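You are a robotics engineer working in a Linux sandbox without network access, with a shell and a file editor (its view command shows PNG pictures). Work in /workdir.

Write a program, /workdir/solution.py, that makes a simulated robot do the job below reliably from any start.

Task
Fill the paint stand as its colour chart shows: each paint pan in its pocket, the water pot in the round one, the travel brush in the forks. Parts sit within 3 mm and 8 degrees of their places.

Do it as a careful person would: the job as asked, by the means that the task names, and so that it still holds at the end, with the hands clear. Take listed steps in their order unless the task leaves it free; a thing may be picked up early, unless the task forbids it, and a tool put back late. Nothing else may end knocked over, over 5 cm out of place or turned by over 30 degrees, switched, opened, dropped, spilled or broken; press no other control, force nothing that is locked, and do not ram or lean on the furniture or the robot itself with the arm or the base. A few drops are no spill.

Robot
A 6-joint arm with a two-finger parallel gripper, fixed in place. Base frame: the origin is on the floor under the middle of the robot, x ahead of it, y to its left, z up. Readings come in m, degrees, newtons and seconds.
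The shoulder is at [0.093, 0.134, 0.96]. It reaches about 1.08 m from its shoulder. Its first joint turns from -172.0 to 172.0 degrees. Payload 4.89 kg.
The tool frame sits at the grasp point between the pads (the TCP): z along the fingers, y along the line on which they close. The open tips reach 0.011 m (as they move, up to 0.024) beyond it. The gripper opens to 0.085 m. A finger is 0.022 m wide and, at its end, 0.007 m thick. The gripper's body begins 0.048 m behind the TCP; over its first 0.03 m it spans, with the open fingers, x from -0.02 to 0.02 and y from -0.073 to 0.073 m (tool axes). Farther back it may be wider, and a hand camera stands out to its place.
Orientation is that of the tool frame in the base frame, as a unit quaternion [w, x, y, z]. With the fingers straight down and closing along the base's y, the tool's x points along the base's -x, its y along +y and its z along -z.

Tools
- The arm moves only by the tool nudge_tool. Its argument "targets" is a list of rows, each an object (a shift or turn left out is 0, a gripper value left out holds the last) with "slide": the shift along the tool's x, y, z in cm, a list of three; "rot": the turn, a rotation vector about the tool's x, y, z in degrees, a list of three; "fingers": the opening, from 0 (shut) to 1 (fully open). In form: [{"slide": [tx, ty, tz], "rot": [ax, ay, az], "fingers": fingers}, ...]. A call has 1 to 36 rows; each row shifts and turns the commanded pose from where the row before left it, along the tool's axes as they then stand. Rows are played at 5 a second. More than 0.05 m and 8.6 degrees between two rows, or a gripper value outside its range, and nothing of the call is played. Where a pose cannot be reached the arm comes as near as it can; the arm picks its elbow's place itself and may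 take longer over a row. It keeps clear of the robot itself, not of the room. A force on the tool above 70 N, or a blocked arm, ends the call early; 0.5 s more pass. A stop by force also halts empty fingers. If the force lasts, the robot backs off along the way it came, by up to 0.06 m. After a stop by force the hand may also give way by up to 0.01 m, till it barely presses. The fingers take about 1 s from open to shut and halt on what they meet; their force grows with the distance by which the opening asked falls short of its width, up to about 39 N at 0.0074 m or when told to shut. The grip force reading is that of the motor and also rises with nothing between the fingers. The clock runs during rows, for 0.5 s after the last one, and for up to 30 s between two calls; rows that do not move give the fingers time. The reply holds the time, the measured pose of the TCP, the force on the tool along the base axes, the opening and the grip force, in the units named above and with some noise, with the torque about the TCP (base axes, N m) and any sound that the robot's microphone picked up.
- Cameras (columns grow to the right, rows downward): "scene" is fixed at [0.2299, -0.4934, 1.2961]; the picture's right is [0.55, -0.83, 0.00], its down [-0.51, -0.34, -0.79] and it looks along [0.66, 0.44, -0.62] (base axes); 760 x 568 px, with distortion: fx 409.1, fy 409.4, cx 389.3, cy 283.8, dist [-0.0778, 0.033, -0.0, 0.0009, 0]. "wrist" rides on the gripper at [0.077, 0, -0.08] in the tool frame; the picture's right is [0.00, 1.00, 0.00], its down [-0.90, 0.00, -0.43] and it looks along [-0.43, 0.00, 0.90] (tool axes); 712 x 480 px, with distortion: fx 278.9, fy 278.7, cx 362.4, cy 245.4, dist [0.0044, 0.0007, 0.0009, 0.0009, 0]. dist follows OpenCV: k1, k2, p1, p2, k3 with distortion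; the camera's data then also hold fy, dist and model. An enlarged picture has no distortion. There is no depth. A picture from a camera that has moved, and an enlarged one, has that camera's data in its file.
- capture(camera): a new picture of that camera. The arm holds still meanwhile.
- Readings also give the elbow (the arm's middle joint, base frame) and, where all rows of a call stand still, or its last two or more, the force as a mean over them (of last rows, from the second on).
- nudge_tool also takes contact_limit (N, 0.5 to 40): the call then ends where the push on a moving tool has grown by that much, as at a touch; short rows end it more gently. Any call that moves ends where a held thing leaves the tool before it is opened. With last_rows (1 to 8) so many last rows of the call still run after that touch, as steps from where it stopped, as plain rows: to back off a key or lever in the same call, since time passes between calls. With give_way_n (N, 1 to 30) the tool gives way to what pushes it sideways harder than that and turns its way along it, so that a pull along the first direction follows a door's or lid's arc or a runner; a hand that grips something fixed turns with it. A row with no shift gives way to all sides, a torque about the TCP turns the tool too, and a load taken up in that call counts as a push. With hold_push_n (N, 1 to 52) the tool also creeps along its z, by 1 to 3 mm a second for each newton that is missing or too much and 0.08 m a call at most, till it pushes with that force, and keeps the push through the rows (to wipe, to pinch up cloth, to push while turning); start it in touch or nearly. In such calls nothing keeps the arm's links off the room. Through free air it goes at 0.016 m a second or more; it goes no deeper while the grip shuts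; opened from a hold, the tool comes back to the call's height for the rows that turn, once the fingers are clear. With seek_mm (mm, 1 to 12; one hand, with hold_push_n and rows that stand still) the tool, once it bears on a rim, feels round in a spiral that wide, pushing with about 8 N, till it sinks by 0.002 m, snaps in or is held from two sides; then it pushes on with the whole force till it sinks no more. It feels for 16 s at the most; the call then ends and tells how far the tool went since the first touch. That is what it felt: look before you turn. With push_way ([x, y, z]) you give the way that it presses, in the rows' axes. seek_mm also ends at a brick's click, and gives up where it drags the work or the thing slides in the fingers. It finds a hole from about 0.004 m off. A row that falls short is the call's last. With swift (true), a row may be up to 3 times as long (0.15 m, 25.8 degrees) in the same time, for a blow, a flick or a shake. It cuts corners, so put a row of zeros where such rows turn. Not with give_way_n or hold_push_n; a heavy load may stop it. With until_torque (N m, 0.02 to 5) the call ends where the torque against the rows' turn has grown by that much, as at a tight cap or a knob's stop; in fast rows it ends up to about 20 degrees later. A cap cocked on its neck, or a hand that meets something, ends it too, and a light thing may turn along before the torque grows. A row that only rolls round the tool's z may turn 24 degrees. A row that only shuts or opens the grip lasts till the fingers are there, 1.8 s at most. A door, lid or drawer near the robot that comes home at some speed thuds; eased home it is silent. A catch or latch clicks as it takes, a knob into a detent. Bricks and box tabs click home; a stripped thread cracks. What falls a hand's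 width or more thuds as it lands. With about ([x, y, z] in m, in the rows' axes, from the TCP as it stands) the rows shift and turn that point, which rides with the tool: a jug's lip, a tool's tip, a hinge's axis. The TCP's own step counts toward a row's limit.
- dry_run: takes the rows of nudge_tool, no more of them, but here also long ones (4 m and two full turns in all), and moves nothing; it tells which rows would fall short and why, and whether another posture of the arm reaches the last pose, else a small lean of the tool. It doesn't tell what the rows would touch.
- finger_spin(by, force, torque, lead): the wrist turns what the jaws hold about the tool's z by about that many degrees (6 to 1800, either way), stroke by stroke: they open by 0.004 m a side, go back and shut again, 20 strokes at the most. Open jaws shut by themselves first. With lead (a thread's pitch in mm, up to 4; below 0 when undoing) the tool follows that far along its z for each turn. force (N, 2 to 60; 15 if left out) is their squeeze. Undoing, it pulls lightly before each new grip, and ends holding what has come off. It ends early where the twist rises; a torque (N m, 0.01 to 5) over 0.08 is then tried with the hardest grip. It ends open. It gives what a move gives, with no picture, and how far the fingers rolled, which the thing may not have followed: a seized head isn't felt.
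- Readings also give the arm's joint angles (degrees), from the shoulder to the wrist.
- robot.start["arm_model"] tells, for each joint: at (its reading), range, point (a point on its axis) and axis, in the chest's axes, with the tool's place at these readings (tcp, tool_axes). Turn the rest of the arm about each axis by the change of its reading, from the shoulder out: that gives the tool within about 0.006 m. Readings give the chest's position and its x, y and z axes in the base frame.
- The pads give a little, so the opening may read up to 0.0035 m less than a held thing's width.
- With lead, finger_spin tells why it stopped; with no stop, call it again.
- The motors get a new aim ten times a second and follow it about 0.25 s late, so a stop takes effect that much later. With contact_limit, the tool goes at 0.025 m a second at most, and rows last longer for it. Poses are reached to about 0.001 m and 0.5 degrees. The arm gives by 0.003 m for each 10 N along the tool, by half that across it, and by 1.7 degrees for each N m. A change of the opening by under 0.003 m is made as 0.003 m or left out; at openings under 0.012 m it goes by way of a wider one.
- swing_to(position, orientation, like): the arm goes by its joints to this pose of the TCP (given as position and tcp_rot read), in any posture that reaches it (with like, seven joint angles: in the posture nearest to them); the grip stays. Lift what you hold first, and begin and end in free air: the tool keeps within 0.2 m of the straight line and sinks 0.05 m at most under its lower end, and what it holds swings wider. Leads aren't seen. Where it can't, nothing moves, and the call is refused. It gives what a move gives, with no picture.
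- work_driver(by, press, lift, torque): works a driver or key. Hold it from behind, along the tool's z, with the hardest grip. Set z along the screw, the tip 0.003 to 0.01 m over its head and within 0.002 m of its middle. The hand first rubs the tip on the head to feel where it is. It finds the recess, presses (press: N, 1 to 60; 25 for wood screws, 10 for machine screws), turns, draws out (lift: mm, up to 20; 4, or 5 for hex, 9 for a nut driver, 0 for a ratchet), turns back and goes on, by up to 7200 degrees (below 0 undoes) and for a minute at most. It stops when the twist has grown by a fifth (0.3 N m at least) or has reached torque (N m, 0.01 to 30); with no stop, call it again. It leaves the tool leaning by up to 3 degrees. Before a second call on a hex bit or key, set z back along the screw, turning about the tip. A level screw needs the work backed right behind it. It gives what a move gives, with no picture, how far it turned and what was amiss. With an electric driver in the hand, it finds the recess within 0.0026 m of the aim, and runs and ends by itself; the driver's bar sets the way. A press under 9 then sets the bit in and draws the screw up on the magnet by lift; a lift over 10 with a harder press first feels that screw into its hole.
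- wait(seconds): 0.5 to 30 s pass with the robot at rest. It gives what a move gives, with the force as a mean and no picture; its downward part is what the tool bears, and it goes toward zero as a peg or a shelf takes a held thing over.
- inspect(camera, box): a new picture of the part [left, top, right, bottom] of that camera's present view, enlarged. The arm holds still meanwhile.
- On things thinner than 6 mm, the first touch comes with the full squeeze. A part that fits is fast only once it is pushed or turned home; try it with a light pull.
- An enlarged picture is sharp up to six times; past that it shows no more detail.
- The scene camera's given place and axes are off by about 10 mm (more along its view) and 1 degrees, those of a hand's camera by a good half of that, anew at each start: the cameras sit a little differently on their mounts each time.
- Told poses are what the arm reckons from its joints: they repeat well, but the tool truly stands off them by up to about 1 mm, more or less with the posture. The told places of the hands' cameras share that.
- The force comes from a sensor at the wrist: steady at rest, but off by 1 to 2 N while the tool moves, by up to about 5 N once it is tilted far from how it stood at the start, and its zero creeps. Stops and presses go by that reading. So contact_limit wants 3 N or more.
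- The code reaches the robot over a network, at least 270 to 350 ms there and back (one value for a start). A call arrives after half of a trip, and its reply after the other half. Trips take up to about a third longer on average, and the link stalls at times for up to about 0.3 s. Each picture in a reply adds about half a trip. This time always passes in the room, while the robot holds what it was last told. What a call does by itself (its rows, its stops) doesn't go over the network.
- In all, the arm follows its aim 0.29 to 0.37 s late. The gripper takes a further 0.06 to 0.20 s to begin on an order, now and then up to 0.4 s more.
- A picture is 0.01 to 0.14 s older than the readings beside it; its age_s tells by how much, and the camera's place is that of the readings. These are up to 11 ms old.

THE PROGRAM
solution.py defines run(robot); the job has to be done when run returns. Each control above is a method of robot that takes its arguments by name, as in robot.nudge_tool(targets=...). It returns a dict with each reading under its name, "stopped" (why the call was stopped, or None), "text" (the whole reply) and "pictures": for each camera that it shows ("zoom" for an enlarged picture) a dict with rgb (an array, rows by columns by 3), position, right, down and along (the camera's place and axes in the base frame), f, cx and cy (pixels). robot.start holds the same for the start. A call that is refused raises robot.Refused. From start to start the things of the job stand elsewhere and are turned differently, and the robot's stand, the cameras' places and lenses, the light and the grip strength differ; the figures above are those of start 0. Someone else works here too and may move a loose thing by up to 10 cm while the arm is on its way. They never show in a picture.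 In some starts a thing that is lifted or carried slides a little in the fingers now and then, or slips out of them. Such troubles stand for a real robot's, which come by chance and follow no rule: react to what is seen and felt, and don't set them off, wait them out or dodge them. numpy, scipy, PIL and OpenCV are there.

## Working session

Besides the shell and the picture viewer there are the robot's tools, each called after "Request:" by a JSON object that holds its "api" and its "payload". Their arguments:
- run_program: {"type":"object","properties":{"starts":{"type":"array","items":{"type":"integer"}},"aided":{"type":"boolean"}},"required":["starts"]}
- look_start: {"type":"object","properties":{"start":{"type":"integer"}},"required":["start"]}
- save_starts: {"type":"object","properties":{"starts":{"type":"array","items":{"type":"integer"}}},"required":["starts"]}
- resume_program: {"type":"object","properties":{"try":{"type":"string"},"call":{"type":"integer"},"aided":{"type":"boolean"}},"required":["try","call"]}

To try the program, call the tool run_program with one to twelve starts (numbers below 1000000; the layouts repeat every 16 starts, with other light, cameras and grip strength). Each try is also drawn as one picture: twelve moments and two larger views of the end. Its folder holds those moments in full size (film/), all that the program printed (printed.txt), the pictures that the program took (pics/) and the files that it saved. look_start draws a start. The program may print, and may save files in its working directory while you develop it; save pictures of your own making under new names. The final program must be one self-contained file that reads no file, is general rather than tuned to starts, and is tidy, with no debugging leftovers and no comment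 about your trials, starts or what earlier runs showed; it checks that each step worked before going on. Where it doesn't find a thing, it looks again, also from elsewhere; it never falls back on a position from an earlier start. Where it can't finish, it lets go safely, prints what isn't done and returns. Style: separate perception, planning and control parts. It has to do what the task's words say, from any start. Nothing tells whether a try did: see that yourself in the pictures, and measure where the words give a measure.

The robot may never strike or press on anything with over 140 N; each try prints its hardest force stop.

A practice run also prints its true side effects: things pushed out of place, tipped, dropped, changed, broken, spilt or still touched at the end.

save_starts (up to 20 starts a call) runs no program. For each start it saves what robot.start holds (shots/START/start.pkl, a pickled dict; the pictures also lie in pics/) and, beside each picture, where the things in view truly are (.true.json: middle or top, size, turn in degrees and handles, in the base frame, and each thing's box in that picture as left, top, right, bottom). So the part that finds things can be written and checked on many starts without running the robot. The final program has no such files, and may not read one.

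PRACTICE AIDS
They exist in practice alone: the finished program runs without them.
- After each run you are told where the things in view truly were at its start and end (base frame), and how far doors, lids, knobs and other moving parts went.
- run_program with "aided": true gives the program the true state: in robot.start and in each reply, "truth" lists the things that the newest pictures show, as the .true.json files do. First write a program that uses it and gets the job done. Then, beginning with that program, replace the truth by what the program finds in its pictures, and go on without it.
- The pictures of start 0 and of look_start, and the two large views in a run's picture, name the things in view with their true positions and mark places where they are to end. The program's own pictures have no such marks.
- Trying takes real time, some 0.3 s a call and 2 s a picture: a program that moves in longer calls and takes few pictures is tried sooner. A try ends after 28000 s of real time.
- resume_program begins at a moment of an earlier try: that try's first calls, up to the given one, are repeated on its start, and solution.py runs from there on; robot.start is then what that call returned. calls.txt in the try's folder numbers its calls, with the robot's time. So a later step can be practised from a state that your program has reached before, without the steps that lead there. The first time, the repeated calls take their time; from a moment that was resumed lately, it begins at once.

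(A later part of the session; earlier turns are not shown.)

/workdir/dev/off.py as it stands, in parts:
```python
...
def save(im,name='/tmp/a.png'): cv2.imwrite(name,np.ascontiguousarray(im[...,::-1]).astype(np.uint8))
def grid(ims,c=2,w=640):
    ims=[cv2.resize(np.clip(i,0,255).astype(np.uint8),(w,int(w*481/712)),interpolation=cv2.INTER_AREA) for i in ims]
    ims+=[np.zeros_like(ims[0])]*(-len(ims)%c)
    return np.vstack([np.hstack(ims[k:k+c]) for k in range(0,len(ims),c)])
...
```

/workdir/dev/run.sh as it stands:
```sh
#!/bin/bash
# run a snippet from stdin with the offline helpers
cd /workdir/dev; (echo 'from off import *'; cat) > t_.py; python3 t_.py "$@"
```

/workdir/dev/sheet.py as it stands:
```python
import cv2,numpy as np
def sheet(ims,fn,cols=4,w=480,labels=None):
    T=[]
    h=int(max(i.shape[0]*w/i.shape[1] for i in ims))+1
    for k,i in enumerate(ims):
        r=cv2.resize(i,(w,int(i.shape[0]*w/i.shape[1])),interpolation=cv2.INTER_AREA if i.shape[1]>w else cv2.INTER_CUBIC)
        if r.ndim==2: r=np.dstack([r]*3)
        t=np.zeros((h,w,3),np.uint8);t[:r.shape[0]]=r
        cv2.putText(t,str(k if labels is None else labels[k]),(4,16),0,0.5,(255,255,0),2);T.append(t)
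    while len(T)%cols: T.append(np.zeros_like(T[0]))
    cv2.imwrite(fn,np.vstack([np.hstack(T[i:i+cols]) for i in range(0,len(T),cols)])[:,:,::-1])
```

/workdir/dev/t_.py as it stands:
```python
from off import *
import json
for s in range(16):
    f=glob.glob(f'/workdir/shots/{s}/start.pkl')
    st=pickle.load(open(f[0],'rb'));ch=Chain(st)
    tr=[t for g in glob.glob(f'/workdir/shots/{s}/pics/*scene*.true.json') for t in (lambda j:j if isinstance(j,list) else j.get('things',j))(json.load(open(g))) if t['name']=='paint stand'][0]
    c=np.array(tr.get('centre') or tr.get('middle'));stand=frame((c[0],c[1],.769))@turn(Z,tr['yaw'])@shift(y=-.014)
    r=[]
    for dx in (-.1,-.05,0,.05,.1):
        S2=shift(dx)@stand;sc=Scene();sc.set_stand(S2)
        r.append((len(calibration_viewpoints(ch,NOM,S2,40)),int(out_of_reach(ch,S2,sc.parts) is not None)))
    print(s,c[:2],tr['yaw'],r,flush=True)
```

```bash
cd /workdir; ls runs/017_start106/pics | head -60 | tr '\n' ' '; ls runs/017_start106/film; cat dev/build.sh; cat dev/off.py | head -80
```

```text
000_scene.json 000_scene.png 000_wrist.json 000_wrist.png 002_zoom.json 002_zoom.png 005_zoom.json 005_zoom.png 008_zoom.json 008_zoom.png 011_zoom.json 011_zoom.png 014_zoom.json 014_zoom.png 016_zoom.json 016_zoom.png 019_zoom.json 019_zoom.png 022_zoom.json 022_zoom.png 025_zoom.json 025_zoom.png 028_zoom.json 028_zoom.png 031_zoom.json 031_zoom.png 033_zoom.json 033_zoom.png 038_zoom.json 038_zoom.png 048_zoom.json 048_zoom.png 053_zoom.json 053_zoom.png 061_zoom.json 061_zoom.png 063_zoom.json 063_zoom.png 064_zoom.json 064_zoom.png 070_zoom.json 070_zoom.png 074_zoom.json 074_zoom.png 080_zoom.json 080_zoom.png 082_zoom.json 082_zoom.png 083_zoom.json 083_zoom.png 089_zoom.json 089_zoom.png 092_zoom.json 092_zoom.png 098_zoom.json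 098_zoom.png 101_zoom.json 101_zoom.png 102_zoom.json 102_zoom.png 00_0s.png
01_33s.png
02_67s.png
03_118s.png
04_167s.png
05_217s.png
06_276s.png
07_342s.png
08_425s.png
09_501s.png
10_623s.png
11_759s.png
#!/bin/bash
cd /workdir; cat dev/src/[0-9]*.py > solution.py
if [ "$1" != final ]; then echo "VERBOSE=0;DROPS=${1:-0}" >> solution.py; cat dev/tail.py >> solution.py; fi
python3 -c "import ast;ast.parse(open('/workdir/solution.py').read())"; wc -l solution.py
"""offline helpers"""
import sys,glob,pickle,json,time,numpy as np,cv2
sys.path.insert(0,'/workdir/dev')
from sheet import sheet
src=''.join(open(f).read() for f in sorted(glob.glob('/workdir/dev/src/[0-9]*.py')))
import types
S=types.ModuleType('S');sys.modules['S']=S;exec(compile(src,'sol','exec'),S.__dict__)
globals().update({k:v for k,v in S.__dict__.items() if not k.startswith('__')})
NOM=frame((0.077,0,-0.08),np.array([[0,1,0],[-0.9028,0,-0.4301],[-0.4301,0,0.9028]]).T)
def mkview(pic,opening=0.085,err=np.eye(4)): return View(pic,camera_pose(pic)@inverse(NOM),opening,err,np.ones(3))
def draw(view,items,k=1):
    im=cv2.resize(np.clip(view.image,0,255).astype(np.uint8),None,fx=k,fy=k,interpolation=cv2.INTER_CUBIC)
    for pts,col in items:
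        for p in (view.project(pts)+.5)*k-.5:
            if np.abs(p).max()<5000: cv2.circle(im,tuple(np.round(p*16).astype(int)),14,col,-1,cv2.LINE_AA,4)
    return im
def opts(view,fn,pose): return apply(pose,fn(apply(inverse(pose),view.eye)).points)
def show(p): return np.round(p[:3,3],4).tolist(),round(bearing(p[:3,0]),1),round(angle_between(p[:3,2],Z),1)
import os
def load(run):
    d=glob.glob(f'/workdir/runs/{run}*')[0]
    L=pickle.load(open(d+'/log.pkl','rb'));P=sorted(glob.glob(d+'/pics/*_zoom.png'),key=lambda f:int(os.path.basename(f).split('_')[0]))
    cast=[np.ones(3)]
    def view(i):
        e=L[i];t=e['told']
        pic=dict(rgb=cv2.imread(P[i])[...,::-1],f=e['focal'],cx=e['centre'][0],cy=e['centre'][1],position=t[:3,3],right=t[:3,0],down=t[:3,1],along=t[:3,2])
        return View(pic,e['tool'],e['opening'],e['err'],cast[0])
    i0=next(i for i,e in enumerate(L) if e['scene'] and e['scene']['parts'][0]['shade'] is not None)
    vs=[view(i) for i in range(i0-6,i0)]
    for v in vs: v.pose=v.told@L[i0]['err']
    chart=read_chart(vs,L[i0]['scene']['stand'])
    def scene(i):
        s=L[i]['scene'];sc=Scene();sc.set_stand(s['stand']);sc.table=s['table'];sc.boards=s['boards']
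        for p,q,c in zip(sc.parts,s['parts'],chart+[None]*2): p.pose=q['pose'];p.shade=c;p.seated=q['seated']
        return sc
    for i in range(i0,i0+5):
        p=scene(i+1).parts[10].pose
        if p is not None: cast[0]=colour_cast(view(i),p);break
    return L,view,scene
def save(im,name='/tmp/a.png'): cv2.imwrite(name,np.ascontiguousarray(im[...,::-1]).astype(np.uint8))
def grid(ims,c=2,w=640):
    ims=[cv2.resize(np.clip(i,0,255).astype(np.uint8),(w,int(w*481/712)),interpolation=cv2.INTER_AREA) for i in ims]
    ims+=[np.zeros_like(ims[0])]*(-len(ims)%c)
    return np.vstack([np.hstack(ims[k:k+c]) for k in range(0,len(ims),c)])
def edges_drawn(v,fn,pose,screens=(),reach=.6e-3,margin=1.5e-3,k=1):
    local=inverse(v.pose)@pose;o=fn(inverse(local)[:3,3]);o=o.where(~v.hidden(apply(pose,o.points),screens,margin))
    m=o.moved(local);e,n,s=find_edges(v,m,reach);px=v.pixels(m.points);miss=np.abs(np.sum((px-e)*n,1))*m.points[:,2]/v.focal
    ok=(s>0)&(miss<max(np.median(m.points[:,2])/v.focal,.33e-3));P=apply(pose,o.points)
    return draw(v,[(P[ok],(0,255,0)),(P[~ok],(255,0,0))],k)
SH={'Pan':Pan,'Pot':Pot,'Brush':Brush}
def screens_of(L,i,sc):
    ld=L[i]['scene'].get('load');return sc.part_solids([p for p in sc.parts if p.seated])+([SH[ld[0]].SOLID.moved(L[i]['tool']@ld[1])] if ld else [])
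def paper_of(L,view,scene):
    st=next(e['scene']['stand'] for e in L if e['scene'] and e['scene']['parts'][0]['shade'] is not None)
    err=next(e['err'] for e in L if not np.allclose(e['err'],np.eye(4)));cs=[]
    for i in range(1,7):
        v=view(i);v.pose=v.told@err
        for sw in Stand.SWATCHES:
            pose=st@Stand.CHART@sw;paper=np.vstack([patch(pose @ shift(x=side * 15.5 * MM), 2 * MM, 24 * MM) for side in (-1, 1)])
            if unit(apply(inverse(pose), v.eye))[2] > 0.15 and not v.hidden(paper,margin=4*MM).any(): cs.append(v.colour(paper))
    cs=np.array(cs);return np.median(cs/cs.mean(1,keepdims=True),axis=0),cs
```

```bash
cd /workdir; dev/run.sh <<'E'
P=sorted(glob.glob('/workdir/runs/017_start106/pics/*_zoom.png'),key=lambda f:int(os.path.basename(f).split('_')[0]))
print(len(P))
ims=[cv2.imread(p)[...,::-1] for p in P[10:15]+P[-4:]]
save(grid(ims,3,480))
E
cat dev/tail.py
```

```text
93


# ---- development logging ----
import pickle as _pk, time as _tm, traceback as _tb
_LOG=[];_T={}
def _r(v,k=1): return np.round(np.asarray(v,float),k).tolist()
def _sh(p): return f"{_r(p[:3,3]*1e3)} yaw {bearing(p[:3,0]):.1f} tilt {angle_between(p[:3,2],Z):.1f}"
class _Spy:
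    def __init__(s,r): s.r=r;s.start=r.start;s.Refused=r.Refused;s.n=0
    def drop(s,kw):
        j=_JOB[0];rows=kw['targets'];part=j.pilot.part
        if not j.pilot.load() or len(kw)>1 or len(rows)<12 or 'place' not in [f.name for f in _tb.extract_stack()]: return None
        done=_T.setdefault('dropped',[]);rng=_T.setdefault('rng',np.random.default_rng(int(j.scene.stand[0,3]*1e7)))
        if part in done or (part.shape is Pan and (sum(p.shape is Pan for p in done)>=DROPS or rng.random()>.5)): return None
        done.append(part);k=int(rng.integers(1,len(rows)-4));w=j.pilot.hold.width
        rows=[dict(r) for r in rows[:k+4]];rows[k]['fingers']=(w+.012)/.085
        s.r.nudge_tool(targets=rows);s.n+=1
        o=dict(s.r.nudge_tool(targets=[{'fingers':max(w-.007,0)/.085},{}]));o['stopped']='test drop';_p('! TEST DROP',part.name,'at',o['position']);return o
    def __getattr__(s,k):
        def f(**kw):
            o=(s.drop(kw) if k=='nudge_tool' and DROPS else None) or getattr(s.r,k)(**kw);s.n+=1
            if 'time' in o:_T['t']=o['time']
            _T['n']=s.n
            if o.get('truth') and k=='inspect': _T['truth']=o['truth']
            ls=[l for l in o['text'].split('\n') if k!='inspect' and not l.startswith(('joints allow','the tool went','time','position','tcp_rot','torque','joint','elbow','chest','finger_f','mean f','force','gripper_w')) and 'as much as was asked' not in l]
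            if ls: print(f'   [{s.n}]',k,ls,'width',o.get('gripper_width'))
            return o
        return f
def _wrap(owner,name,after):
    old=getattr(owner,name) if not isinstance(owner,dict) else owner[name]
    def new(*a,**k):
        r=old(*a,**k);after(r,*a,**k);return r
    if isinstance(owner,dict): owner[name]=new
    else: setattr(owner,name,new)
_N=[0]
def _look(v,arm,*a,**k):
    v.index=len(_LOG)
    _LOG.append(dict(call=_T.get('n'),t=_T.get('t'),focal=v.focal,centre=v.centre,told=v.told,tool=v.tool,opening=v.opening,err=arm.mount_error,truth=_T.get('truth'),notes=[],
        scene=_snap()))
_JOB=[]
def _snap():
    sc=_JOB[0].scene
    if sc.stand is None: return None
    pl=_JOB[0].pilot
    return dict(stand=sc.stand,table=sc.table,boards=list(sc.boards),load=pl.load() and (pl.part.shape.__name__,pl.hold.held),parts=[dict(name=p.name,shape=p.shape.__name__,shade=p.shade,pose=p.pose,seated=p.seated) for p in sc.parts])
_wrap(Arm,'look',_look)
def _p(*a): print(f'[{_T.get("n")}]',*a)
def _hand(r,view,shape,exp,*a,**k):
    _LOG[view.index]['notes'].append(('hand',shape.__name__,exp,r))
    if r is not None:
        ax=frame(exp[:3,3],view.tool[:3,:3]);d=inverse(ax)@r@inverse(exp)@ax
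        _p(f'  v{view.index} in hand',_r(d[:3,3]*1e3,2),_r(rotation_between(np.eye(4),d)))
    else: _p(f'! v{view.index} NOT SEEN in hand')
_wrap(globals(),'see_in_hand',_hand)
def _cal(r,views,stands): 
    e=inverse(views[0].told)@views[0].pose
    _p('! calibration FAILED' if r is None else 'calibrated '+_sh(r),len(views),'mount',_r(e[:3,3]*1e3),_r(rotation_between(np.eye(4),e),2))
_wrap(globals(),'calibrate',_cal)
_wrap(globals(),'fit_outline',lambda r,*a,**k:_T.update(fit0=_T.get('fit'),fit=r))
_ts=Scout.track_stand
def _ts2(s,view):
    a=s.scene.stand;r=_ts(s,view);d=inverse(a)@s.scene.stand;f=max(_T['fit'],_T['fit0'],key=lambda f:f.support)
    who=_tb.extract_stack()[-2].name
    if r or who!='sweep': _p(' ' if r else '!',f'v{view.index} track {who} {r} sup {f.support:.2f} seen {f.seen:.2f}',_r(d[:3,3]*1e3,2),_r(rotation_between(np.eye(4),d),2))
    return r
Scout.track_stand=_ts2
_wrap(globals(),'find_stand',lambda r,v,*a:_JOB[0].scene.parts[0].shade is not None and _p(f'! v{v.index} find_stand',r is not None and _sh(r)))
def _pl(r,job,part):
    s=r[0];_p(f't={_T["t"]} {part.name}',_sh(part.pose),f'direct {r[1]} hold {s.hold.width*1e3:.0f}/{s.hold.cost:.1f} roll {s.roll} open {s.opening*1e3:.0f} cost {s.cost:.1f}')
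_wrap(Job,'plan_pick',_pl)
_wrap(Pilot,'lower',lambda r,p,tool:_p('  left',round(r*1e3,2),'- 0',p.arm.reading['force'],bool(p.arm.reading['stopped'])))
def _sits(r,s,part,view):
    if part.pose is None: return
    o,a=s.scene.seat_error(part,part.pose)
    if not r or _tb.extract_stack()[-3].name=='place': _p(' ' if r else '!',f'v{view.index} sits',part.name,_r(o*1e3),round(a,1),r,f'sup {_T["fit"].support:.2f} seen {_T["fit"].seen:.2f}')
_wrap(Scout,'sits',_sits)
def _true(name):
    return [(t['name'][:6],t['centre'],t['yaw'],t.get('tilt')) for t in _T.get('truth') or [] if np.linalg.norm(np.array(t['centre'])-name)<.02 and 'board' not in t['name']]
def _ex(r,s,part,near,eye):
    _LOG[-1]['notes'].append(('examine',s.scene.parts.index(part),[near],eye,part.pose))
    c=apply(near,part.shape.SOLID.pose[:3,3])
    _p('!',f'v{len(_LOG)-1} examined',part.name,_r(c*1e3,0),'->',part.pose is not None and (_r(part.solid.pose[:3,3]*1e3),round(bearing(part.pose[:3,0])),round(part.tilt)),_true(c))
_wrap(Scout,'examine',_ex)
_fi=Arm.feel_in
def _fi2(arm):
    a=arm.pose;r=_fi(arm);_p('  left',round((r-a)[2,3]*1e3,2),'felt 9 tool',_r((inverse(a)@r)[:3,3]*1e3,2),arm.reading['force']);return r
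Arm.feel_in=_fi2
_wrap(Job,'slide_stand',lambda r,j,way:_p('! slid from',_sh(way[0]),'goal',_sh(way[-1]),'got',_sh(j.scene.stand)))
_wrap(Job,'set_down',lambda r,j,*a:_p('! set down',_sh(j.arm.pose@j.pilot.hold.held),'lean',round(angle_between(j.arm.pose[:3,2],-Z))))
_wrap(Job,'__init__',lambda r,j,*a:_JOB.append(j))
_run=run
def run(robot):
    import sys,io
    _T['verbose']=VERBOSE
    t0=_tm.time();out=sys.stdout;sys.stdout=open('log.txt','w',buffering=1)
    try: _run(_Spy(robot))
    except Exception: _tb.print_exc(file=sys.stdout);print('CRASH',file=out)
    finally:
        _pk.dump(_LOG,open('log.pkl','wb'));sys.stdout=out
        j=_JOB[0];print('seated',sum(p.seated for p in j.scene.parts),'real s',int(_tm.time()-t0),'pics',len(_LOG))
```

View /tmp/a.png

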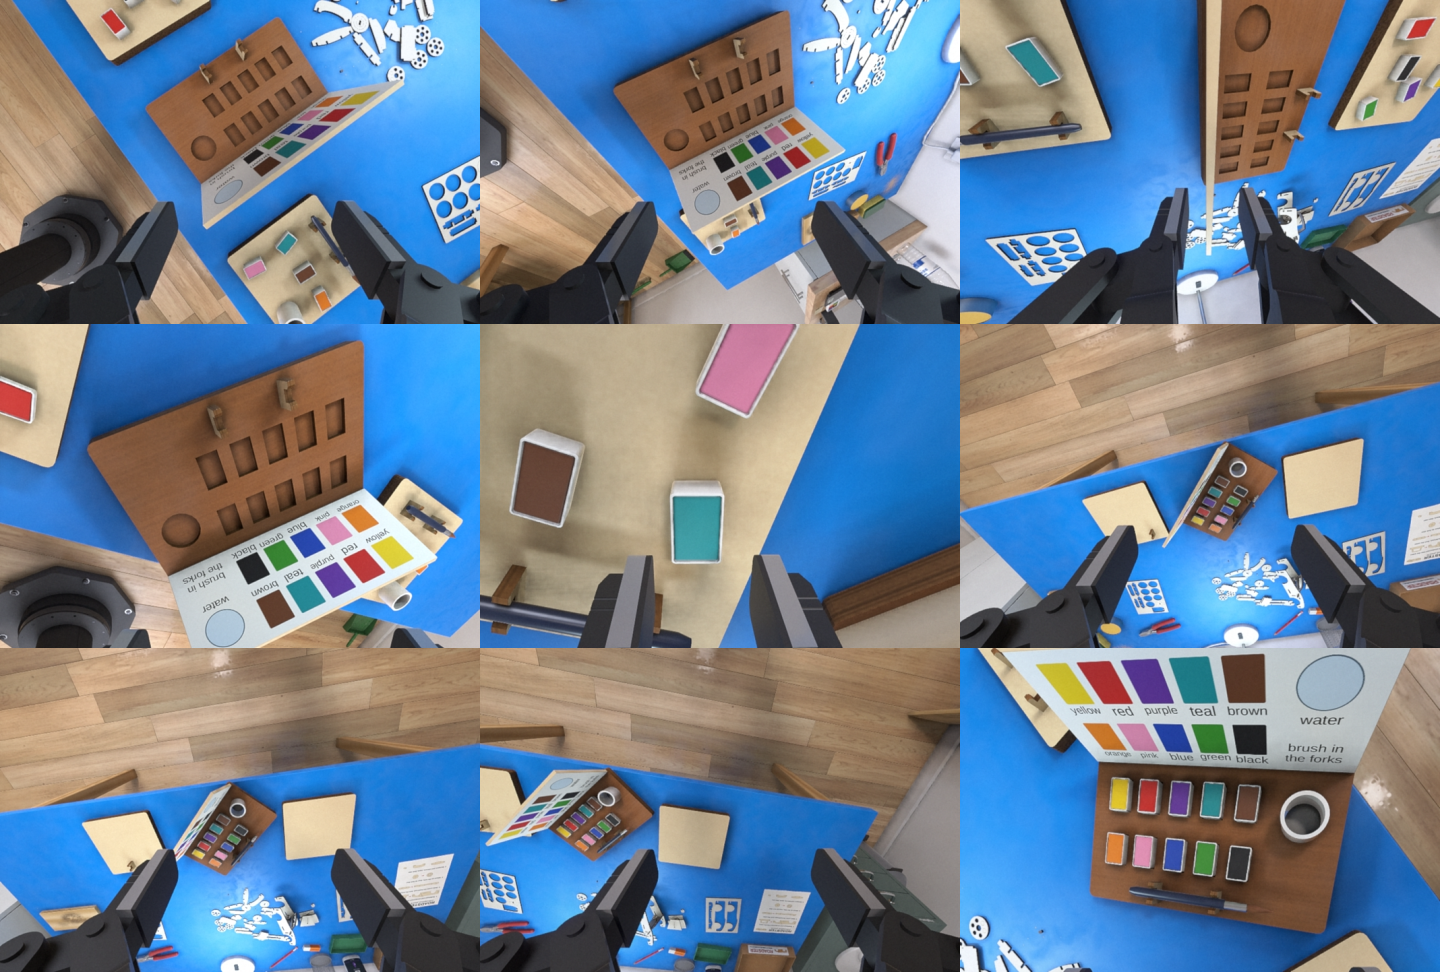

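```bash
cd /workdir; grep -c inspect runs/017_start106/calls.txt; ls runs/017_start106/pics/*.png | tail -8; dev/build.sh 0
```

```text
93
runs/017_start106/pics/300_zoom.png
runs/017_start106/pics/302_zoom.png
runs/017_start106/pics/305_zoom.png
runs/017_start106/pics/306_zoom.png
runs/017_start106/pics/310_zoom.png
runs/017_start106/pics/312_zoom.png
runs/017_start106/pics/314_zoom.png
runs/017_start106/pics/316_zoom.png
2279 solution.py
```

Request:
{"api": "run_program", "payload": {"starts": [106]}}

```text
start 106: the program ran to its end; ended at 738 s after 273 calls; force stops 0; side effects: none; picture: runs/018_start106/film.png
truly, at the start (base frame, m): paint stand middle [0.959, -0.048, 0.813], turned -178.0 degrees; yellow paint pan middle [0.927, 0.246, 0.772], turned -87.0 degrees; orange paint pan middle [0.895, -0.354, 0.772], turned -8.0 degrees; red paint pan middle [0.872, 0.141, 0.772], turned 5.0 degrees; pink paint pan middle [0.838, -0.25, 0.772], turned -98.0 degrees; purple paint pan middle [0.944, 0.2, 0.772], turned -65.0 degrees; blue paint pan middle [0.874, 0.245, 0.772], turned -20.0 degrees; teal paint pan middle [0.898, -0.246, 0.772], turned -73.0 degrees; green paint pan middle [0.968, 0.141, 0.772], turned -65.0 degrees; brown paint pan middle [0.896, -0.302, 0.772], turned -93.0 degrees; black paint pan middle [0.914, 0.163, 0.772], turned -89.0 degrees; water pot middle [0.839, -0.346, 0.782], turned -88.0 degrees; travel brush middle [0.954, -0.299, 0.782], turned -88.0 degrees
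truly, at the end (base frame, m): paint stand middle [0.891, -0.047, 0.813], turned 137.0 degrees; yellow paint pan middle [0.943, -0.121, 0.77], turned 137.0 degrees; orange paint pan middle [0.977, -0.083, 0.77], turned -43.0 degrees; red paint pan middle [0.92, -0.1, 0.77], turned -43.0 degrees; pink paint pan middle [0.955, -0.062, 0.77], turned -43.0 degrees; purple paint pan middle [0.897, -0.079, 0.77], turned 137.0 degrees; blue paint pan middle [0.932, -0.041, 0.77], turned -43.0 degrees; teal paint pan middle [0.874, -0.058, 0.77], turned 136.0 degrees; green paint pan middle [0.91, -0.021, 0.77], turned -43.0 degrees; brown paint pan middle [0.851, -0.036, 0.77], turned -43.0 degrees; black paint pan middle [0.886, 0.002, 0.77], turned 137.0 degrees; water pot middle [0.823, 0.003, 0.78], turned -71.0 degrees; travel brush middle [0.934, 0.008, 0.785], turned 137.0 degrees; pan board middle [0.92, 0.195, 0.758], turned -90.0 degrees; front bumper middle [1.143, -0.023, 0.751], turned -12.0 degrees; wood chip middle [1.128, -0.076, 0.751], turned -102.0 degrees
seated 12 real s 727 pics 93
```

```bash
cd /workdir; grep -n '!' runs/018_start106/log.txt; head -30 runs/018_start106/log.txt; tail -25 runs/018_start106/log.txt
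```

```text
6:[35] ! slid from [957.9, -33.1, 768.5] yaw -178.3 tilt 0.1 goal [897.9, -33.1, 768.5] yaw 136.7 tilt 0.1 got [900.1, -36.3, 768.4] yaw 137.0 tilt 0.1
104:[237] ! v75 track locate_stand False sup 0.66 seen 0.90 [0.0, 0.0, 0.0] [0.0, 0.0, 0.0]
105:[238] ! v76 track locate_stand False sup 0.67 seen 0.90 [0.0, 0.0, 0.0] [0.0, 0.0, 0.0]
106:[238] ! v76 find_stand False
107:[241] ! v77 track locate_stand False sup 0.53 seen 1.00 [0.0, 0.0, 0.0] [0.0, 0.0, 0.0]
108:[241] ! v77 find_stand False
109:[243] ! v78 track locate_stand False sup 0.49 seen 1.00 [0.0, 0.0, 0.0] [0.0, 0.0, 0.0]
110:[243] ! v78 find_stand False
112:[245] ! slid from [900.5, -36.7, 768.9] yaw 137.1 tilt 0.4 goal [960.5, -36.3, 768.9] yaw -177.9 tilt 0.4 got [900.2, -37.4, 768.8] yaw 137.0 tilt 0.3
114:[250] ! v81 track locate_stand False sup 0.67 seen 0.91 [0.0, 0.0, 0.0] [0.0, 0.0, 0.0]
115:[251] ! v82 track locate_stand False sup 0.66 seen 0.91 [0.0, 0.0, 0.0] [0.0, 0.0, 0.0]
116:[251] ! v82 find_stand False
117:[254] ! v83 track locate_stand False sup 0.51 seen 1.00 [0.0, 0.0, 0.0] [0.0, 0.0, 0.0]
118:[254] ! v83 find_stand False
119:[256] ! v84 track locate_stand False sup 0.50 seen 1.00 [0.0, 0.0, 0.0] [0.0, 0.0, 0.0]
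120:[256] ! v84 find_stand False
122:[258] ! slid from [900.3, -36.8, 768.7] yaw 137.0 tilt 0.3 goal [960.3, -36.5, 768.7] yaw -178.0 tilt 0.3 got [900.1, -37.3, 768.5] yaw 137.0 tilt 0.3
124:[263] ! v87 track locate_stand False sup 0.64 seen 0.91 [0.0, 0.0, 0.0] [0.0, 0.0, 0.0]
125:[264] ! v88 track locate_stand False sup 0.64 seen 0.91 [0.0, 0.0, 0.0] [0.0, 0.0, 0.0]
126:[264] ! v88 find_stand False
127:[267] ! v89 track locate_stand False sup 0.53 seen 1.00 [0.0, 0.0, 0.0] [0.0, 0.0, 0.0]
128:[267] ! v89 find_stand False
129:[269] ! v90 track locate_stand False sup 0.49 seen 1.00 [0.0, 0.0, 0.0] [0.0, 0.0, 0.0]
130:[269] ! v90 find_stand False
132:[271] ! slid from [900.5, -36.7, 768.5] yaw 137.0 tilt 0.3 goal [960.5, -36.5, 768.5] yaw -178.0 tilt 0.3 got [900.0, -37.6, 768.4] yaw 137.0 tilt 0.3
[14] calibrated [958.2, -33.3, 768.6] yaw -178.3 tilt 0.1 6 mount [-5.0, 3.7, 12.8] [-0.3, -0.1, 0.36]
[16]   v7 track sweep True sup 0.78 seen 0.12 [0.86, -2.21, -0.03] [-0.0, -0.02, 0.16]
[24]   v11 track locate_stand True sup 0.96 seen 1.00 [-0.54, 1.98, 0.0] [0.03, 0.04, -0.17]
[27]   v12 track locate_stand True sup 1.00 seen 0.93 [-0.39, 0.34, 0.14] [-0.06, -0.03, 0.0]
[35]   v13 track locate_stand True sup 0.99 seen 1.00 [-3.77, 0.83, -0.19] [0.01, 0.03, 0.29]
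[35] ! slid from [957.9, -33.1, 768.5] yaw -178.3 tilt 0.1 goal [897.9, -33.1, 768.5] yaw 136.7 tilt 0.1 got [900.1, -36.3, 768.4] yaw 137.0 tilt 0.1
[35] t=143.7 pan 4 of the back row [897.3, -245.8, 765.4] yaw 106.7 tilt 0.0 direct True hold 19/0.8 roll 0 open 29 cost 0.6
[39] t=156.3 pan 4 of the back row [897.8, -245.8, 765.4] yaw 106.7 tilt 0.0 direct True hold 19/0.8 roll 0 open 29 cost 0.3
[45]   v15 track locate_stand True sup 0.99 seen 0.56 [0.18, 0.04, 0.43] [0.04, -0.04, -0.01]
[47]   v16 in hand [-0.09, -0.16, -2.44] [-0.1, 0.0, 0.2]
[48]   v17 track locate_stand True sup 0.98 seen 0.48 [-0.32, -0.12, -0.02] [-0.01, -0.02, -0.02]
[50]   left 0.06 - 0 [0.0, 0.8, 0.3] True
[53]   v18 track place True sup 0.98 seen 0.54 [-0.12, -0.1, 0.13] [0.02, 0.01, -0.0]
[53]   v18 sits pan 4 of the back row [0.0, -0.4, 0.0] 0.3 True sup 1.00 seen 1.00
[53] t=191.3 pan 1 of the back row [926.8, 246.0, 765.4] yaw 92.1 tilt 0.0 direct True hold 19/0.8 roll 0 open 29 cost 0.4
[56] t=199.8 pan 1 of the back row [926.8, 245.9, 765.4] yaw 92.1 tilt 0.0 direct True hold 19/0.8 roll 0 open 29 cost 0.2
[61]   v20 track locate_stand True sup 0.97 seen 0.57 [0.21, -0.29, -0.22] [-0.0, 0.01, -0.02]
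[63]   v21 in hand [0.46, -0.19, 0.22] [-0.0, 0.2, 0.2]
[64]   v22 track locate_stand True sup 0.96 seen 0.36 [-0.24, -0.03, 0.02] [-0.0, -0.02, 0.04]
[66]   left 0.19 - 0 [-0.9, 1.9, 3.0] False
[69]   v23 track place True sup 0.94 seen 0.42 [-0.18, -0.09, 0.16] [0.02, -0.01, 0.03]
[69]   v23 sits pan 1 of the back row [-0.2, 0.0, 0.0] 0.1 True sup 0.97 seen 1.00
[69] t=230.3 pan 2 of the back row [871.4, 140.9, 765.4] yaw 4.8 tilt 0.0 direct True hold 19/1.2 roll 0 open 29 cost 0.1
[72] t=236.3 pan 2 of the back row [871.6, 140.5, 765.4] yaw 4.6 tilt 0.0 direct True hold 19/1.2 roll 0 open 29 cost 0.1
[77]   v25 track locate_stand True sup 0.99 seen 0.58 [0.35, 0.52, -0.08] [0.01, 0.03, -0.04]
[79]   v26 in hand [0.87, -0.24, -0.28] [0.1, -0.5, 0.1]
[80]   v27 track locate_stand True sup 0.93 seen 0.47 [-0.04, -0.47, -0.15] [-0.03, -0.05, -0.0]
[82]   left 0.18 - 0 [-0.4, 1.0, -0.5] True
[85]   v28 track place True sup 0.94 seen 0.52 [0.16, 0.29, 0.26] [0.03, -0.01, 0.02]
[85]   v28 sits pan 2 of the back row [-0.1, -0.2, 0.0] 0.4 True sup 0.97 seen 1.00
[243] ! v78 find_stand False
[245]   v79 track locate_stand True sup 0.71 seen 1.00 [-0.25, 0.8, -0.12] [0.05, -0.09, -0.08]
[245] ! slid from [900.5, -36.7, 768.9] yaw 137.1 tilt 0.4 goal [960.5, -36.3, 768.9] yaw -177.9 tilt 0.4 got [900.2, -37.4, 768.8] yaw 137.0 tilt 0.3
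[247]   v80 track locate_stand True sup 0.98 seen 1.00 [0.35, -0.52, -0.12] [0.03, -0.0, -0.01]
[250] ! v81 track locate_stand False sup 0.67 seen 0.91 [0.0, 0.0, 0.0] [0.0, 0.0, 0.0]
[251] ! v82 track locate_stand False sup 0.66 seen 0.91 [0.0, 0.0, 0.0] [0.0, 0.0, 0.0]
[251] ! v82 find_stand False
[254] ! v83 track locate_stand False sup 0.51 seen 1.00 [0.0, 0.0, 0.0] [0.0, 0.0, 0.0]
[254] ! v83 find_stand False
[256] ! v84 track locate_stand False sup 0.50 seen 1.00 [0.0, 0.0, 0.0] [0.0, 0.0, 0.0]
[256] ! v84 find_stand False
[258]   v85 track locate_stand True sup 0.71 seen 1.00 [-0.23, 0.46, -0.12] [0.02, -0.1, -0.03]
[258] ! slid from [900.3, -36.8, 768.7] yaw 137.0 tilt 0.3 goal [960.3, -36.5, 768.7] yaw -178.0 tilt 0.3 got [900.1, -37.3, 768.5] yaw 137.0 tilt 0.3
[260]   v86 track locate_stand True sup 0.98 seen 1.00 [0.06, -0.7, -0.04] [0.02, 0.07, -0.0]
[263] ! v87 track locate_stand False sup 0.64 seen 0.91 [0.0, 0.0, 0.0] [0.0, 0.0, 0.0]
[264] ! v88 track locate_stand False sup 0.64 seen 0.91 [0.0, 0.0, 0.0] [0.0, 0.0, 0.0]
[264] ! v88 find_stand False
[267] ! v89 track locate_stand False sup 0.53 seen 1.00 [0.0, 0.0, 0.0] [0.0, 0.0, 0.0]
[267] ! v89 find_stand False
[269] ! v90 track locate_stand False sup 0.49 seen 1.00 [0.0, 0.0, 0.0] [0.0, 0.0, 0.0]
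[269] ! v90 find_stand False
[271]   v91 track locate_stand True sup 0.72 seen 1.00 [-0.24, 1.0, -0.09] [0.02, -0.09, -0.01]
[271] ! slid from [900.5, -36.7, 768.5] yaw 137.0 tilt 0.3 goal [960.5, -36.5, 768.5] yaw -178.0 tilt 0.3 got [900.0, -37.6, 768.4] yaw 137.0 tilt 0.3
[273]   v92 track locate_stand True sup 0.98 seen 1.00 [0.07, -1.08, -0.02] [0.03, 0.08, 0.03]
The stand is filled.
```

```bash
cd /workdir; grep -n "def see_stand" -A45 dev/src/2_perception.py; grep -n "def stand_outline" -A50 dev/src/*.py | head -90
```

```text
250:def see_stand(view, near, contents, screens):
251-    """The pose of the stand if a view shows it within a few millimetres of this one, or None."""
252-    fits = [fit_outline([view], partial(Stand.outline, contents=contents), near,
253-                        spread_of(reach, reach, 0.3, 0.15, 0.15, reach / 2), narrowing(reach, 0.8), screens)
254-            for reach in (2, 5)]
255-    best = fits[1] if fits[1].support > fits[0].support + 0.05 else fits[0]
256-    return best.pose if best.support > 0.68 and best.seen > 0.1 else None
257-
258-
259-def calibrate(views, stands):
260-    """Fits the stand and the camera's mount to views from different sides, and corrects the views.
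261-
262-    stands: the stand's pose as each view alone gives it. Returns its pose, or None if they disagree."""
263-    def disagreement(steps):
264-        mount, stand = twist(steps[:6]), stands[0] @ twist(steps[6:])
265-        gaps = [inverse(stand) @ view.pose @ mount @ inverse(view.pose) @ seen
266-                for view, seen in zip(views, stands)]
267-        return np.concatenate([np.r_[gap[:3, 3] / MM, 2 * rotation_between(np.eye(4), gap)] for gap in gaps])
268-
269-    steps = least_squares(disagreement, np.zeros(12), x_scale=MM, loss="soft_l1").x
270-    for view in views:
271-        view.pose = view.pose @ twist(steps[:6])
272-    fit = fit_outline(views, Stand.outline, stands[0] @ twist(steps[6:]), spread_of(9, 9, 9, 1, 1, 2),
273-                      narrowing(2.5), mount_spread=spread_of(5, 5, 5, 1, 1, 1))
274-    for view in views:
275-        view.pose = view.pose @ fit.mount_step
276-    checks = [fit_outline([view], Stand.outline, fit.pose, spread_of(1, 1, 1, 0.3, 0.3, 0.3), narrowing(1.2))
277-              for view in views]
278-    agreed = all(check.support > 0.75 and distance(check.pose, fit.pose) < 1.5 * MM for check in checks)
279-    return fit.pose if agreed else None
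280-
281-
282-def find_boards(view, height, screens):
283-    plan = PlanView(view, height, 2.5 * MM)
284-    wood = cv2.blur(warmth(plan.image), (41, 41)) > 0
285-    boards = []
286-    for pose in plan.search(Board.PATTERN, 90, 8, wood):
287-        fit = fit_outline([view], Board.outline, pose, spread_of(9, 9, 0, 0, 0, 5), narrowing(8, 2), screens)
288-        if fit.support > 0.7 and fit.seen > 0.4 and all(distance(fit.pose, b) > 0.1 for b in boards):
289-            boards.append(fit.pose)
290-    return boards
291-
292-
293-def find_clutter(views, around, screens):
294-    """The points of the table round a place, 5 mm apart, that are seen not to be bare."""
295-    points = patch(frame(around), 0.6, 0.6, 121)
```

```bash
cd /workdir; cat dev/src/1_models.py
```

```text
"""Fill the paint stand as its colour chart shows.

The hand camera finds the stand, is calibrated against it and reads the chart.
Each part is then picked, measured in the fingers, lowered into its place under
a force guard and checked in a new picture.

Sections: geometry, shapes, perception, planning, control, the job.
Lengths are in metres and angles in degrees; poses are 4 x 4 matrices.
"""
import copy
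import itertools
from dataclasses import dataclass, field, replace
from functools import lru_cache, partial

import cv2
import numpy as np
from scipy import fft
from scipy.ndimage import gaussian_filter1d, maximum_filter
from scipy.optimize import least_squares, linear_sum_assignment
from scipy.spatial.transform import Rotation

MM = 0.001
DEG = np.pi / 180
X, Y, Z = np.eye(3)


# =============================================================================
# Geometry
# =============================================================================

def frame(position=(0, 0, 0), rotation=np.eye(3)):
    pose = np.eye(4)
    pose[:3, :3], pose[:3, 3] = rotation, position
    return pose


def shift(x=0.0, y=0.0, z=0.0):
    return frame((x, y, z))


def turn(axis, degrees):
    return frame(rotation=cv2.Rodrigues(np.asarray(axis, float) * degrees * DEG)[0])


def twist(step):
    """The pose made of a shift step[:3] and a rotation vector step[3:] (radians)."""
    return frame(step[:3], cv2.Rodrigues(np.array(step[3:6], float))[0])


def inverse(pose):
    return frame(-pose[:3, :3].T @ pose[:3, 3], pose[:3, :3].T)


def apply(pose, points):
    return np.asarray(points) @ pose[:3, :3].T + pose[:3, 3]


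def unit(vectors):
    return vectors / np.maximum(np.linalg.norm(vectors, axis=-1, keepdims=True), 1e-12)


def raised(pose, height):
    return shift(z=height) @ pose


def bearing(vector):
    return np.arctan2(vector[1], vector[0]) / DEG


def angle_between(a, b):
    return np.arccos(np.clip(unit(a) @ unit(b), -1, 1)) / DEG


def distance(pose_a, pose_b):
    return np.linalg.norm(pose_a[:3, 3] - pose_b[:3, 3])


def rotation_between(pose_a, pose_b):
    """Rotation vector in degrees, in the axes of a, that leads from a to b."""
    return Rotation.from_matrix(pose_a[:3, :3].T @ pose_b[:3, :3]).as_rotvec(degrees=True)


def close(pose_a, pose_b, length, degrees):
    return distance(pose_a, pose_b) < length and np.linalg.norm(rotation_between(pose_a, pose_b)) < degrees


def pointing_down(heading):
    """Fingers straight down, with the hand camera on the side of this heading."""
    return turn(Z, heading) @ turn(X, 180)


@dataclass
class Solid:
    """A box, or a cylinder round its own z."""
    pose: np.ndarray
    half: np.ndarray
    round: bool = False

    @classmethod
    def spanning(cls, x, y, z, round=False):
        """From the ranges along the three axes, in millimetres."""
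        ends = np.sort([x, y, z], axis=1) * MM
        return cls(frame(ends.mean(axis=1)), np.diff(ends)[:, 0] / 2, round)

    def moved(self, pose):
        return Solid(pose @ self.pose, self.half, self.round)

    def corners(self):
        return apply(self.pose, self.half * list(itertools.product((-1, 1), repeat=3)))

    def bottom(self):
        return self.corners()[:, 2].min()

    def distance(self, points):
        """Signed distance of points from the surface."""
        local = np.abs(apply(inverse(self.pose), points))
        if self.round:
            over = np.c_[np.hypot(local[:, 0], local[:, 1]), local[:, 2]] - self.half[1:]
        else:
            over = local - self.half
        return np.linalg.norm(np.maximum(over, 0), axis=1) + np.minimum(over.max(axis=1), 0)

    def hides(self, eye, points, margin):
        """Which of the points lie behind or inside the solid, seen from the eye."""
        back = inverse(self.pose)
        start = apply(back, eye)
        rays = apply(back, points) - start + 1e-12
        ends = [(side * (self.half + margin) - start) / rays for side in (-1, 1)]
        enter, leave = np.minimum(*ends).max(axis=1), np.maximum(*ends).min(axis=1)
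        return (enter < leave) & (enter < 1) & (leave > 0)

    def skin(self, spacing):
        """Points that cover the surface."""
        ticks = [np.linspace(-h, h, int(np.ceil(2 * h / spacing)) + 1) for h in self.half]
        points = np.stack(np.meshgrid(*ticks), axis=-1).reshape(-1, 3)
        points = points[np.isclose(np.abs(points), self.half).any(axis=1)]
        if self.round:
            radius = np.hypot(points[:, 0], points[:, 1])
            points[:, :2] *= (self.half[0] / np.maximum(radius, self.half[0]))[:, None]
        return apply(self.pose, points)


# Colour changes that mark an edge, as weights on red, green and blue.
LIGHTER = np.array([1, 1, 1]) / 3
BLUER = np.array([-0.5, 0, 0.5])
WHITER = np.array([0, 0.3, 0.7])
ANY_CHANGE = np.zeros(3)


@dataclass
class Outline:
    """Samples of edges: each has a direction along it, one across it, and the
    colour change met in crossing it (either way round unless it is signed)."""
    points: np.ndarray
    along: np.ndarray
    across: np.ndarray
    tint: np.ndarray
    signed: np.ndarray

    @classmethod
    def of(cls, points, along, across, tint, signed=True):
        points = np.atleast_2d(points)
        spread = [np.broadcast_to(v, points.shape) for v in (along, across, tint)]
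        return cls(points, *spread, np.full(len(points), signed and bool(np.any(tint))))

    @classmethod
    def line(cls, start, end, across, tint, signed=True, spacing=4 * MM, trim=1.5 * MM):
        start, end = np.asarray(start, float), np.asarray(end, float)
        length, along = np.linalg.norm(end - start), unit(end - start)
        steps = np.linspace(trim, length - trim, max(2, int(round(length / spacing))))
        return cls.of(start + steps[:, None] * along, along, across, tint, signed)

    @classmethod
    def rectangle(cls, width, length, tint, **options):
        sides = []
        for out, along, depth, span in ((X, Y, width, length), (Y, X, length, width)):
            for way in (out, -out):
                middle = way * depth / 2
                sides.append(cls.line(middle - along * span / 2, middle + along * span / 2,
                                      way, tint, **options))
        return cls.join(sides)

    @classmethod
    def circle(cls, radius, tint, signed=True, count=36):
        angles = np.linspace(0, 2 * np.pi, count, endpoint=False)
        out = np.c_[np.cos(angles), np.sin(angles), 0 * angles]
        return cls.of(radius * out, np.cross(Z, out), out, tint, signed)

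    @classmethod
    def join(cls, outlines):
        return cls(*(np.concatenate(same) for same in zip(*(vars(o).values() for o in outlines))))

    def moved(self, pose):
        rotation = pose[:3, :3].T
        return Outline(apply(pose, self.points), self.along @ rotation, self.across @ rotation,
                       self.tint, self.signed)

    def where(self, keep):
        return Outline(*(values[keep] for values in vars(self).values()))

    def lowered(self, eye, near, far):
        """Moved down by one amount where its outer side faces the eye, by another elsewhere."""
        facing = np.sum((eye - self.points) * self.across, axis=1) > 0
        return Outline.join([self.where(facing).moved(shift(z=-near)), self.where(~facing).moved(shift(z=-far))])


# =============================================================================
# Shapes of the hand and of the kit
# =============================================================================

class Hand:
    """The gripper, in the tool frame."""
    WIDEST = 85 * MM
    LINK = 57.5 * MM

    @classmethod
    def reach(cls, opening):
        """How far the finger tips stand beyond the tool's origin."""
        return np.sqrt(cls.LINK ** 2 - (opening / 2 - 5.5 * MM) ** 2) - 33 * MM

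    @classmethod
    def fingers(cls, opening):
        inner, tip = opening / 2 / MM, cls.reach(opening) / MM
        solids = []
        for side in (-1, 1):
            for half, thick, low, high in ((11, 7, 0, 40), (8, 13.5, 7, 42), (14, 32, 42, 62)):
                solids.append(Solid.spanning((-half, half), (side * inner, side * (inner + thick)),
                                             (tip - low, tip - high)))
            solids.append(Solid.spanning((-20, 20), (side * min(inner, 7), side * (inner + 38)),
                                         (tip - 60, tip - 74)))
        return solids

    BODY = [Solid.spanning((-20, 20), (-73, 73), (-95, -48)),
            Solid.spanning((-39, 39), (-39, 39), (-240, -92), round=True),
            Solid.spanning((-58, -32), (-20, 20), (-128, -84))]
    CAMERA = Solid.spanning((58, 108), (-20, 20), (-132, -72))
    WRIST = Solid.spanning((-60, 60), (-60, 60), (-340, -220), round=True)

    @classmethod
    @lru_cache
    def skin(cls, opening):
        """Points on the hand, and the extra room that each one is to be given."""
        fingers = cls.fingers(opening)
        fine = np.vstack([solid.skin(4 * MM) for solid in fingers[:2] + fingers[4:6]])
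        coarse = np.vstack([solid.skin(11 * MM) for solid in fingers[2:4] + fingers[6:] + cls.BODY + [cls.CAMERA]]
                           + [cls.WRIST.skin(25 * MM)])
        return np.vstack([fine, coarse]), np.r_[np.zeros(len(fine)), np.full(len(coarse), 3 * MM)]


class Board:
    """A square board that loose parts lie on. Origin: the middle of its top."""
    SIDE, THICK = 170 * MM, 16 * MM
    SOLID = Solid.spanning((-85, 85), (-85, 85), (-16, 0))
    PATTERN = Outline.rectangle(SIDE, SIDE, BLUER, spacing=6 * MM, trim=8 * MM)

    @classmethod
    def outline(cls, eye):
        return cls.PATTERN.lowered(eye, cls.THICK, 0)


class Stand:
    """Origin: the middle of the base's top; y points to the chart, x to its right."""
    THICK, POCKET_DEPTH = 19 * MM, 5 * MM
    COLUMNS = (-88 + 31 * np.arange(5)) * MM
    POCKETS = [shift(x, y) for y, x in itertools.product((34 * MM, -18 * MM), COLUMNS)]
    ROUND_POCKET = shift(84 * MM, 24 * MM)
    FREE_SPOT = np.array([84, -32, 0]) * MM
    BRUSH_SEAT = shift(-14 * MM, -55 * MM, 16.5 * MM)
    CHART = shift(y=63.85 * MM) @ turn(X, 75.2)
    CHART_HEIGHT, CHART_THICK = 112 * MM, 5 * MM
    SWATCHES = [shift(x, y) for y, x in itertools.product((87.1 * MM, 35.8 * MM), COLUMNS)]

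    BASE_SOLID = Solid.spanning((-118, 118), (-70, 70), (-19, 0))
    CHART_SOLID = Solid.spanning((-118, 118), (0, 112), (-5, 0)).moved(CHART)
    CHART_BACK = Solid.spanning((-118, 118), (0, 112), (-5, -2)).moved(CHART)
    FORK_SOLIDS = [Solid.spanning((x - 3, x + 3), (-65, -45), (0, 20)) for x in (-44, 16)]
    EXTENT = np.vstack([BASE_SOLID.corners(), apply(CHART, np.c_[COLUMNS, np.full(5, 103 * MM), np.zeros(5)])])

    RECESSES = [Outline.rectangle(19.4 * MM, 30.25 * MM, LIGHTER, trim=2.5 * MM).moved(p) for p in POCKETS]
    RECESSES.append(Outline.circle(18.2 * MM, LIGHTER, count=28).moved(ROUND_POCKET))
    BORDER = Outline.rectangle(236 * MM, 140 * MM, WHITER, spacing=5 * MM, trim=9 * MM)
    BORDER = BORDER.where(BORDER.points[:, 1] < 60 * MM)
    CHART_FOOT = Outline.line(-118 * MM * X, 118 * MM * X, Y, WHITER, spacing=7 * MM).moved(CHART @ shift(y=2 * MM))
    PRINT = Outline.join([Outline.rectangle(23.9 * MM, 32 * MM, ANY_CHANGE, spacing=9 * MM, trim=4 * MM)
                          .moved(s) for s in SWATCHES]).moved(CHART)

    @classmethod
    def empty_recesses(cls, contents):
        return [recess for k, recess in enumerate(cls.RECESSES) if k not in [seat for seat, _, _ in contents]]

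    @classmethod
    def outline(cls, eye, contents=()):
        """contents: the number of the seat, the shape and the pose of each part that sits in the stand."""
        edges = Outline.join(cls.empty_recesses(contents) + [cls.BORDER.lowered(eye, cls.THICK, 0)])
        if unit(apply(inverse(cls.CHART), eye))[2] > 0.2:
            edges = Outline.join([edges, cls.CHART_FOOT, cls.PRINT])
        for _, shape, pose in contents:
            edges = edges.where(~shape.SOLID.moved(pose).hides(eye, edges.points, 1.5 * MM))
        paints = [Pan.paint_outline(np.zeros(3), apply(inverse(pose), eye), spacing=4 * MM).moved(pose)
                  for _, shape, pose in contents if shape is Pan]
        edges = Outline.join([edges] + paints)
        tall = [shape.SOLID.moved(pose) for _, shape, pose in contents if shape is not Pan]
        for solid in tall + cls.FORK_SOLIDS + [cls.CHART_BACK]:
            edges = edges.where(~solid.hides(eye, edges.points, 1.5 * MM))
        return edges


class Pan:
    """Origin: the middle of its foot; y along its length, z up."""
    WIDTH, HEIGHT = 19 * MM, 13 * MM
    SOLID = Solid.spanning((-9.5, 9.5), (-15, 15), (0, 13))
    PAINT_SOLID = Solid.spanning((-7, 7), (-12, 12), (12, 13))
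    PATTERN = Outline.rectangle(17.6 * MM, 28.6 * MM, ANY_CHANGE, spacing=2 * MM)
    PATTERN_HEIGHT, YAW_RANGE, SLIDE = HEIGHT, 180, 12 * MM
    ATTITUDES = [np.eye(4)] + [turn(axis, angle) for axis in (X, Y) for angle in (-45, 45, 90)]

    END_WALL = Outline.join(
        [Outline.line(np.array([-6.5, 14.15, 0]) * MM, np.array([6.5, 14.15, 0]) * MM, Y, -WHITER,
                      spacing=0.8 * MM, trim=0)]
        + [Outline.line(np.array([side * 9.05, 13.0, 1.5]) * MM, np.array([side * 9.55, 13.7, 11.5]) * MM,
                        side * X, -WHITER, spacing=1.2 * MM, trim=0) for side in (-1, 1)])

    @classmethod
    def silhouette(cls, eye):
        half, middle = np.array([9.2, 14.7, 6.5]) * MM, cls.SOLID.pose[:3, 3]
        edges = []
        for (first, second, along), signs in itertools.product(itertools.permutations(np.eye(3)),
                                                               itertools.product((-1, 1), repeat=2)):
            shown, averted = signs[0] * first, signs[1] * second
            if (eye - middle) @ shown > half @ first and (eye - middle) @ averted <= half @ second:
                ends = [middle + half * (shown + averted + way * along) for way in (-1, 1)]
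                edges.append(Outline.line(*ends, averted, -LIGHTER, spacing=2.5 * MM, trim=2 * MM))
        return Outline.join(edges)

    @classmethod
    def paint_outline(cls, colour, eye, spacing=1.5 * MM):
        """The paint lies a little below the rim, which hides its near edges."""
        tint = np.maximum(1.15 * max(colour.max(), 150) - colour, 0)
        edges = Outline.rectangle(17 * MM, 28.1 * MM, tint / tint.sum(), spacing=spacing, trim=2 * MM)
        return edges.moved(shift(z=cls.HEIGHT)).lowered(eye, 0.3 * MM, 0.8 * MM)

    @classmethod
    def held_outline(cls, colour, eye, near_end_only=False):
        """What shows between the pads: the paint, and the end wall that faces the eye."""
        paint = cls.paint_outline(colour, eye)
        if near_end_only:
            paint = paint.where(paint.across[:, 1] * eye[1] > 0)
        return Outline.join([paint, cls.END_WALL.moved(turn(Z, 180 * (eye[1] < 0)))])


class Pot:
    """Origin: the middle of its foot; z up."""
    RADIUS, BORE, HEIGHT = 18 * MM, 15 * MM, 32 * MM
    SOLID = Solid.spanning((-18, 18), (-18, 18), (0, 32), round=True)
    PATTERN = Outline.join([Outline.circle(RADIUS, ANY_CHANGE, count=48),
                            Outline.circle(BORE, LIGHTER, count=48)])
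    PATTERN_HEIGHT, YAW_RANGE, SLIDE = HEIGHT, 0, 9 * MM
    ATTITUDES = [turn(X, angle) for angle in (-45, 0, 45, 90)]

    @classmethod
    def silhouette(cls, eye, tint=-LIGHTER):
        ring = Outline.circle(cls.RADIUS, tint, count=60)
        near = np.sum((eye - ring.points) * ring.across, axis=1) > 0
        edges = [ring.where(near != (eye[2] > cls.HEIGHT)).moved(shift(z=cls.HEIGHT)),
                 ring.where(near != (eye[2] < 0))]
        offset = np.hypot(eye[0], eye[1])
        if offset > 2.5 * cls.RADIUS:
            for side in (-1, 1):
                out = apply(turn(Z, bearing(eye) + side * np.arccos(cls.RADIUS / offset) / DEG), X)
                foot = cls.RADIUS * out
                edges.append(Outline.line(foot, foot + cls.HEIGHT * Z, out, tint))
        return Outline.join(edges)

    @classmethod
    def outline(cls, eye):
        bore = Outline.circle(cls.BORE, LIGHTER, count=40).moved(shift(z=cls.HEIGHT))
        return Outline.join([cls.silhouette(eye, ANY_CHANGE), bore])


class Brush:
    """Origin: on its axis, midway between the points where it rests; x to the tip."""
    RADIUS, FERRULE_RADIUS = 4.5 * MM, 3.5 * MM
    BUTT, SHOULDER, HAIR, TIP = np.array([-48.3, 44.8, 64.7, 86.2]) * MM
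    REST_HEIGHT = 16.5 * MM
    SOLID = Solid.spanning((-48.3, 86.2), (-4.5, 4.5), (-4.5, 4.5))
    REST_SOLIDS = [Solid.spanning((x - 3, x + 3), (-10, 10), (-16.5, 3.5)) for x in (-30, 30)]
    PATTERN_HEIGHT, YAW_RANGE, SLIDE = 0, 360, 33 * MM

    @classmethod
    def outline(cls, eye):
        up = unit(eye * (0, 1, 1))
        profile = [((cls.BUTT, 3 * MM), (cls.BUTT + 7 * MM, cls.RADIUS), BLUER),
                   ((cls.BUTT + 7 * MM, cls.RADIUS), (cls.SHOULDER, cls.RADIUS), BLUER),
                   ((cls.SHOULDER, cls.FERRULE_RADIUS), (cls.HAIR, cls.FERRULE_RADIUS), BLUER),
                   ((cls.HAIR + 6 * MM, 3.8 * MM), (cls.TIP, 0.3 * MM), ANY_CHANGE)]
        edges = [Outline.line(a * X + r * out, b * X + s * out, out, tint, signed=False, spacing=3 * MM)
                 for (a, r), (b, s), tint in profile for out in (np.cross(X, up), -np.cross(X, up))]
        for x, radius, tint in ((cls.BUTT, 3 * MM, ANY_CHANGE),
                                (cls.SHOULDER, cls.RADIUS if eye[0] < cls.SHOULDER else cls.FERRULE_RADIUS,
                                 LIGHTER),
                                (cls.HAIR, cls.FERRULE_RADIUS, -BLUER)):
            side = -up if x == cls.BUTT and eye[0] < x else up
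            spokes = np.array([apply(turn(X, a), side) for a in np.linspace(-45, 45, 8)])
            edges.append(Outline.of(x * X + radius * spokes, np.cross(X, spokes), X, tint))
        return Outline.join(edges)


Brush.PATTERN = Brush.outline(Z)
```

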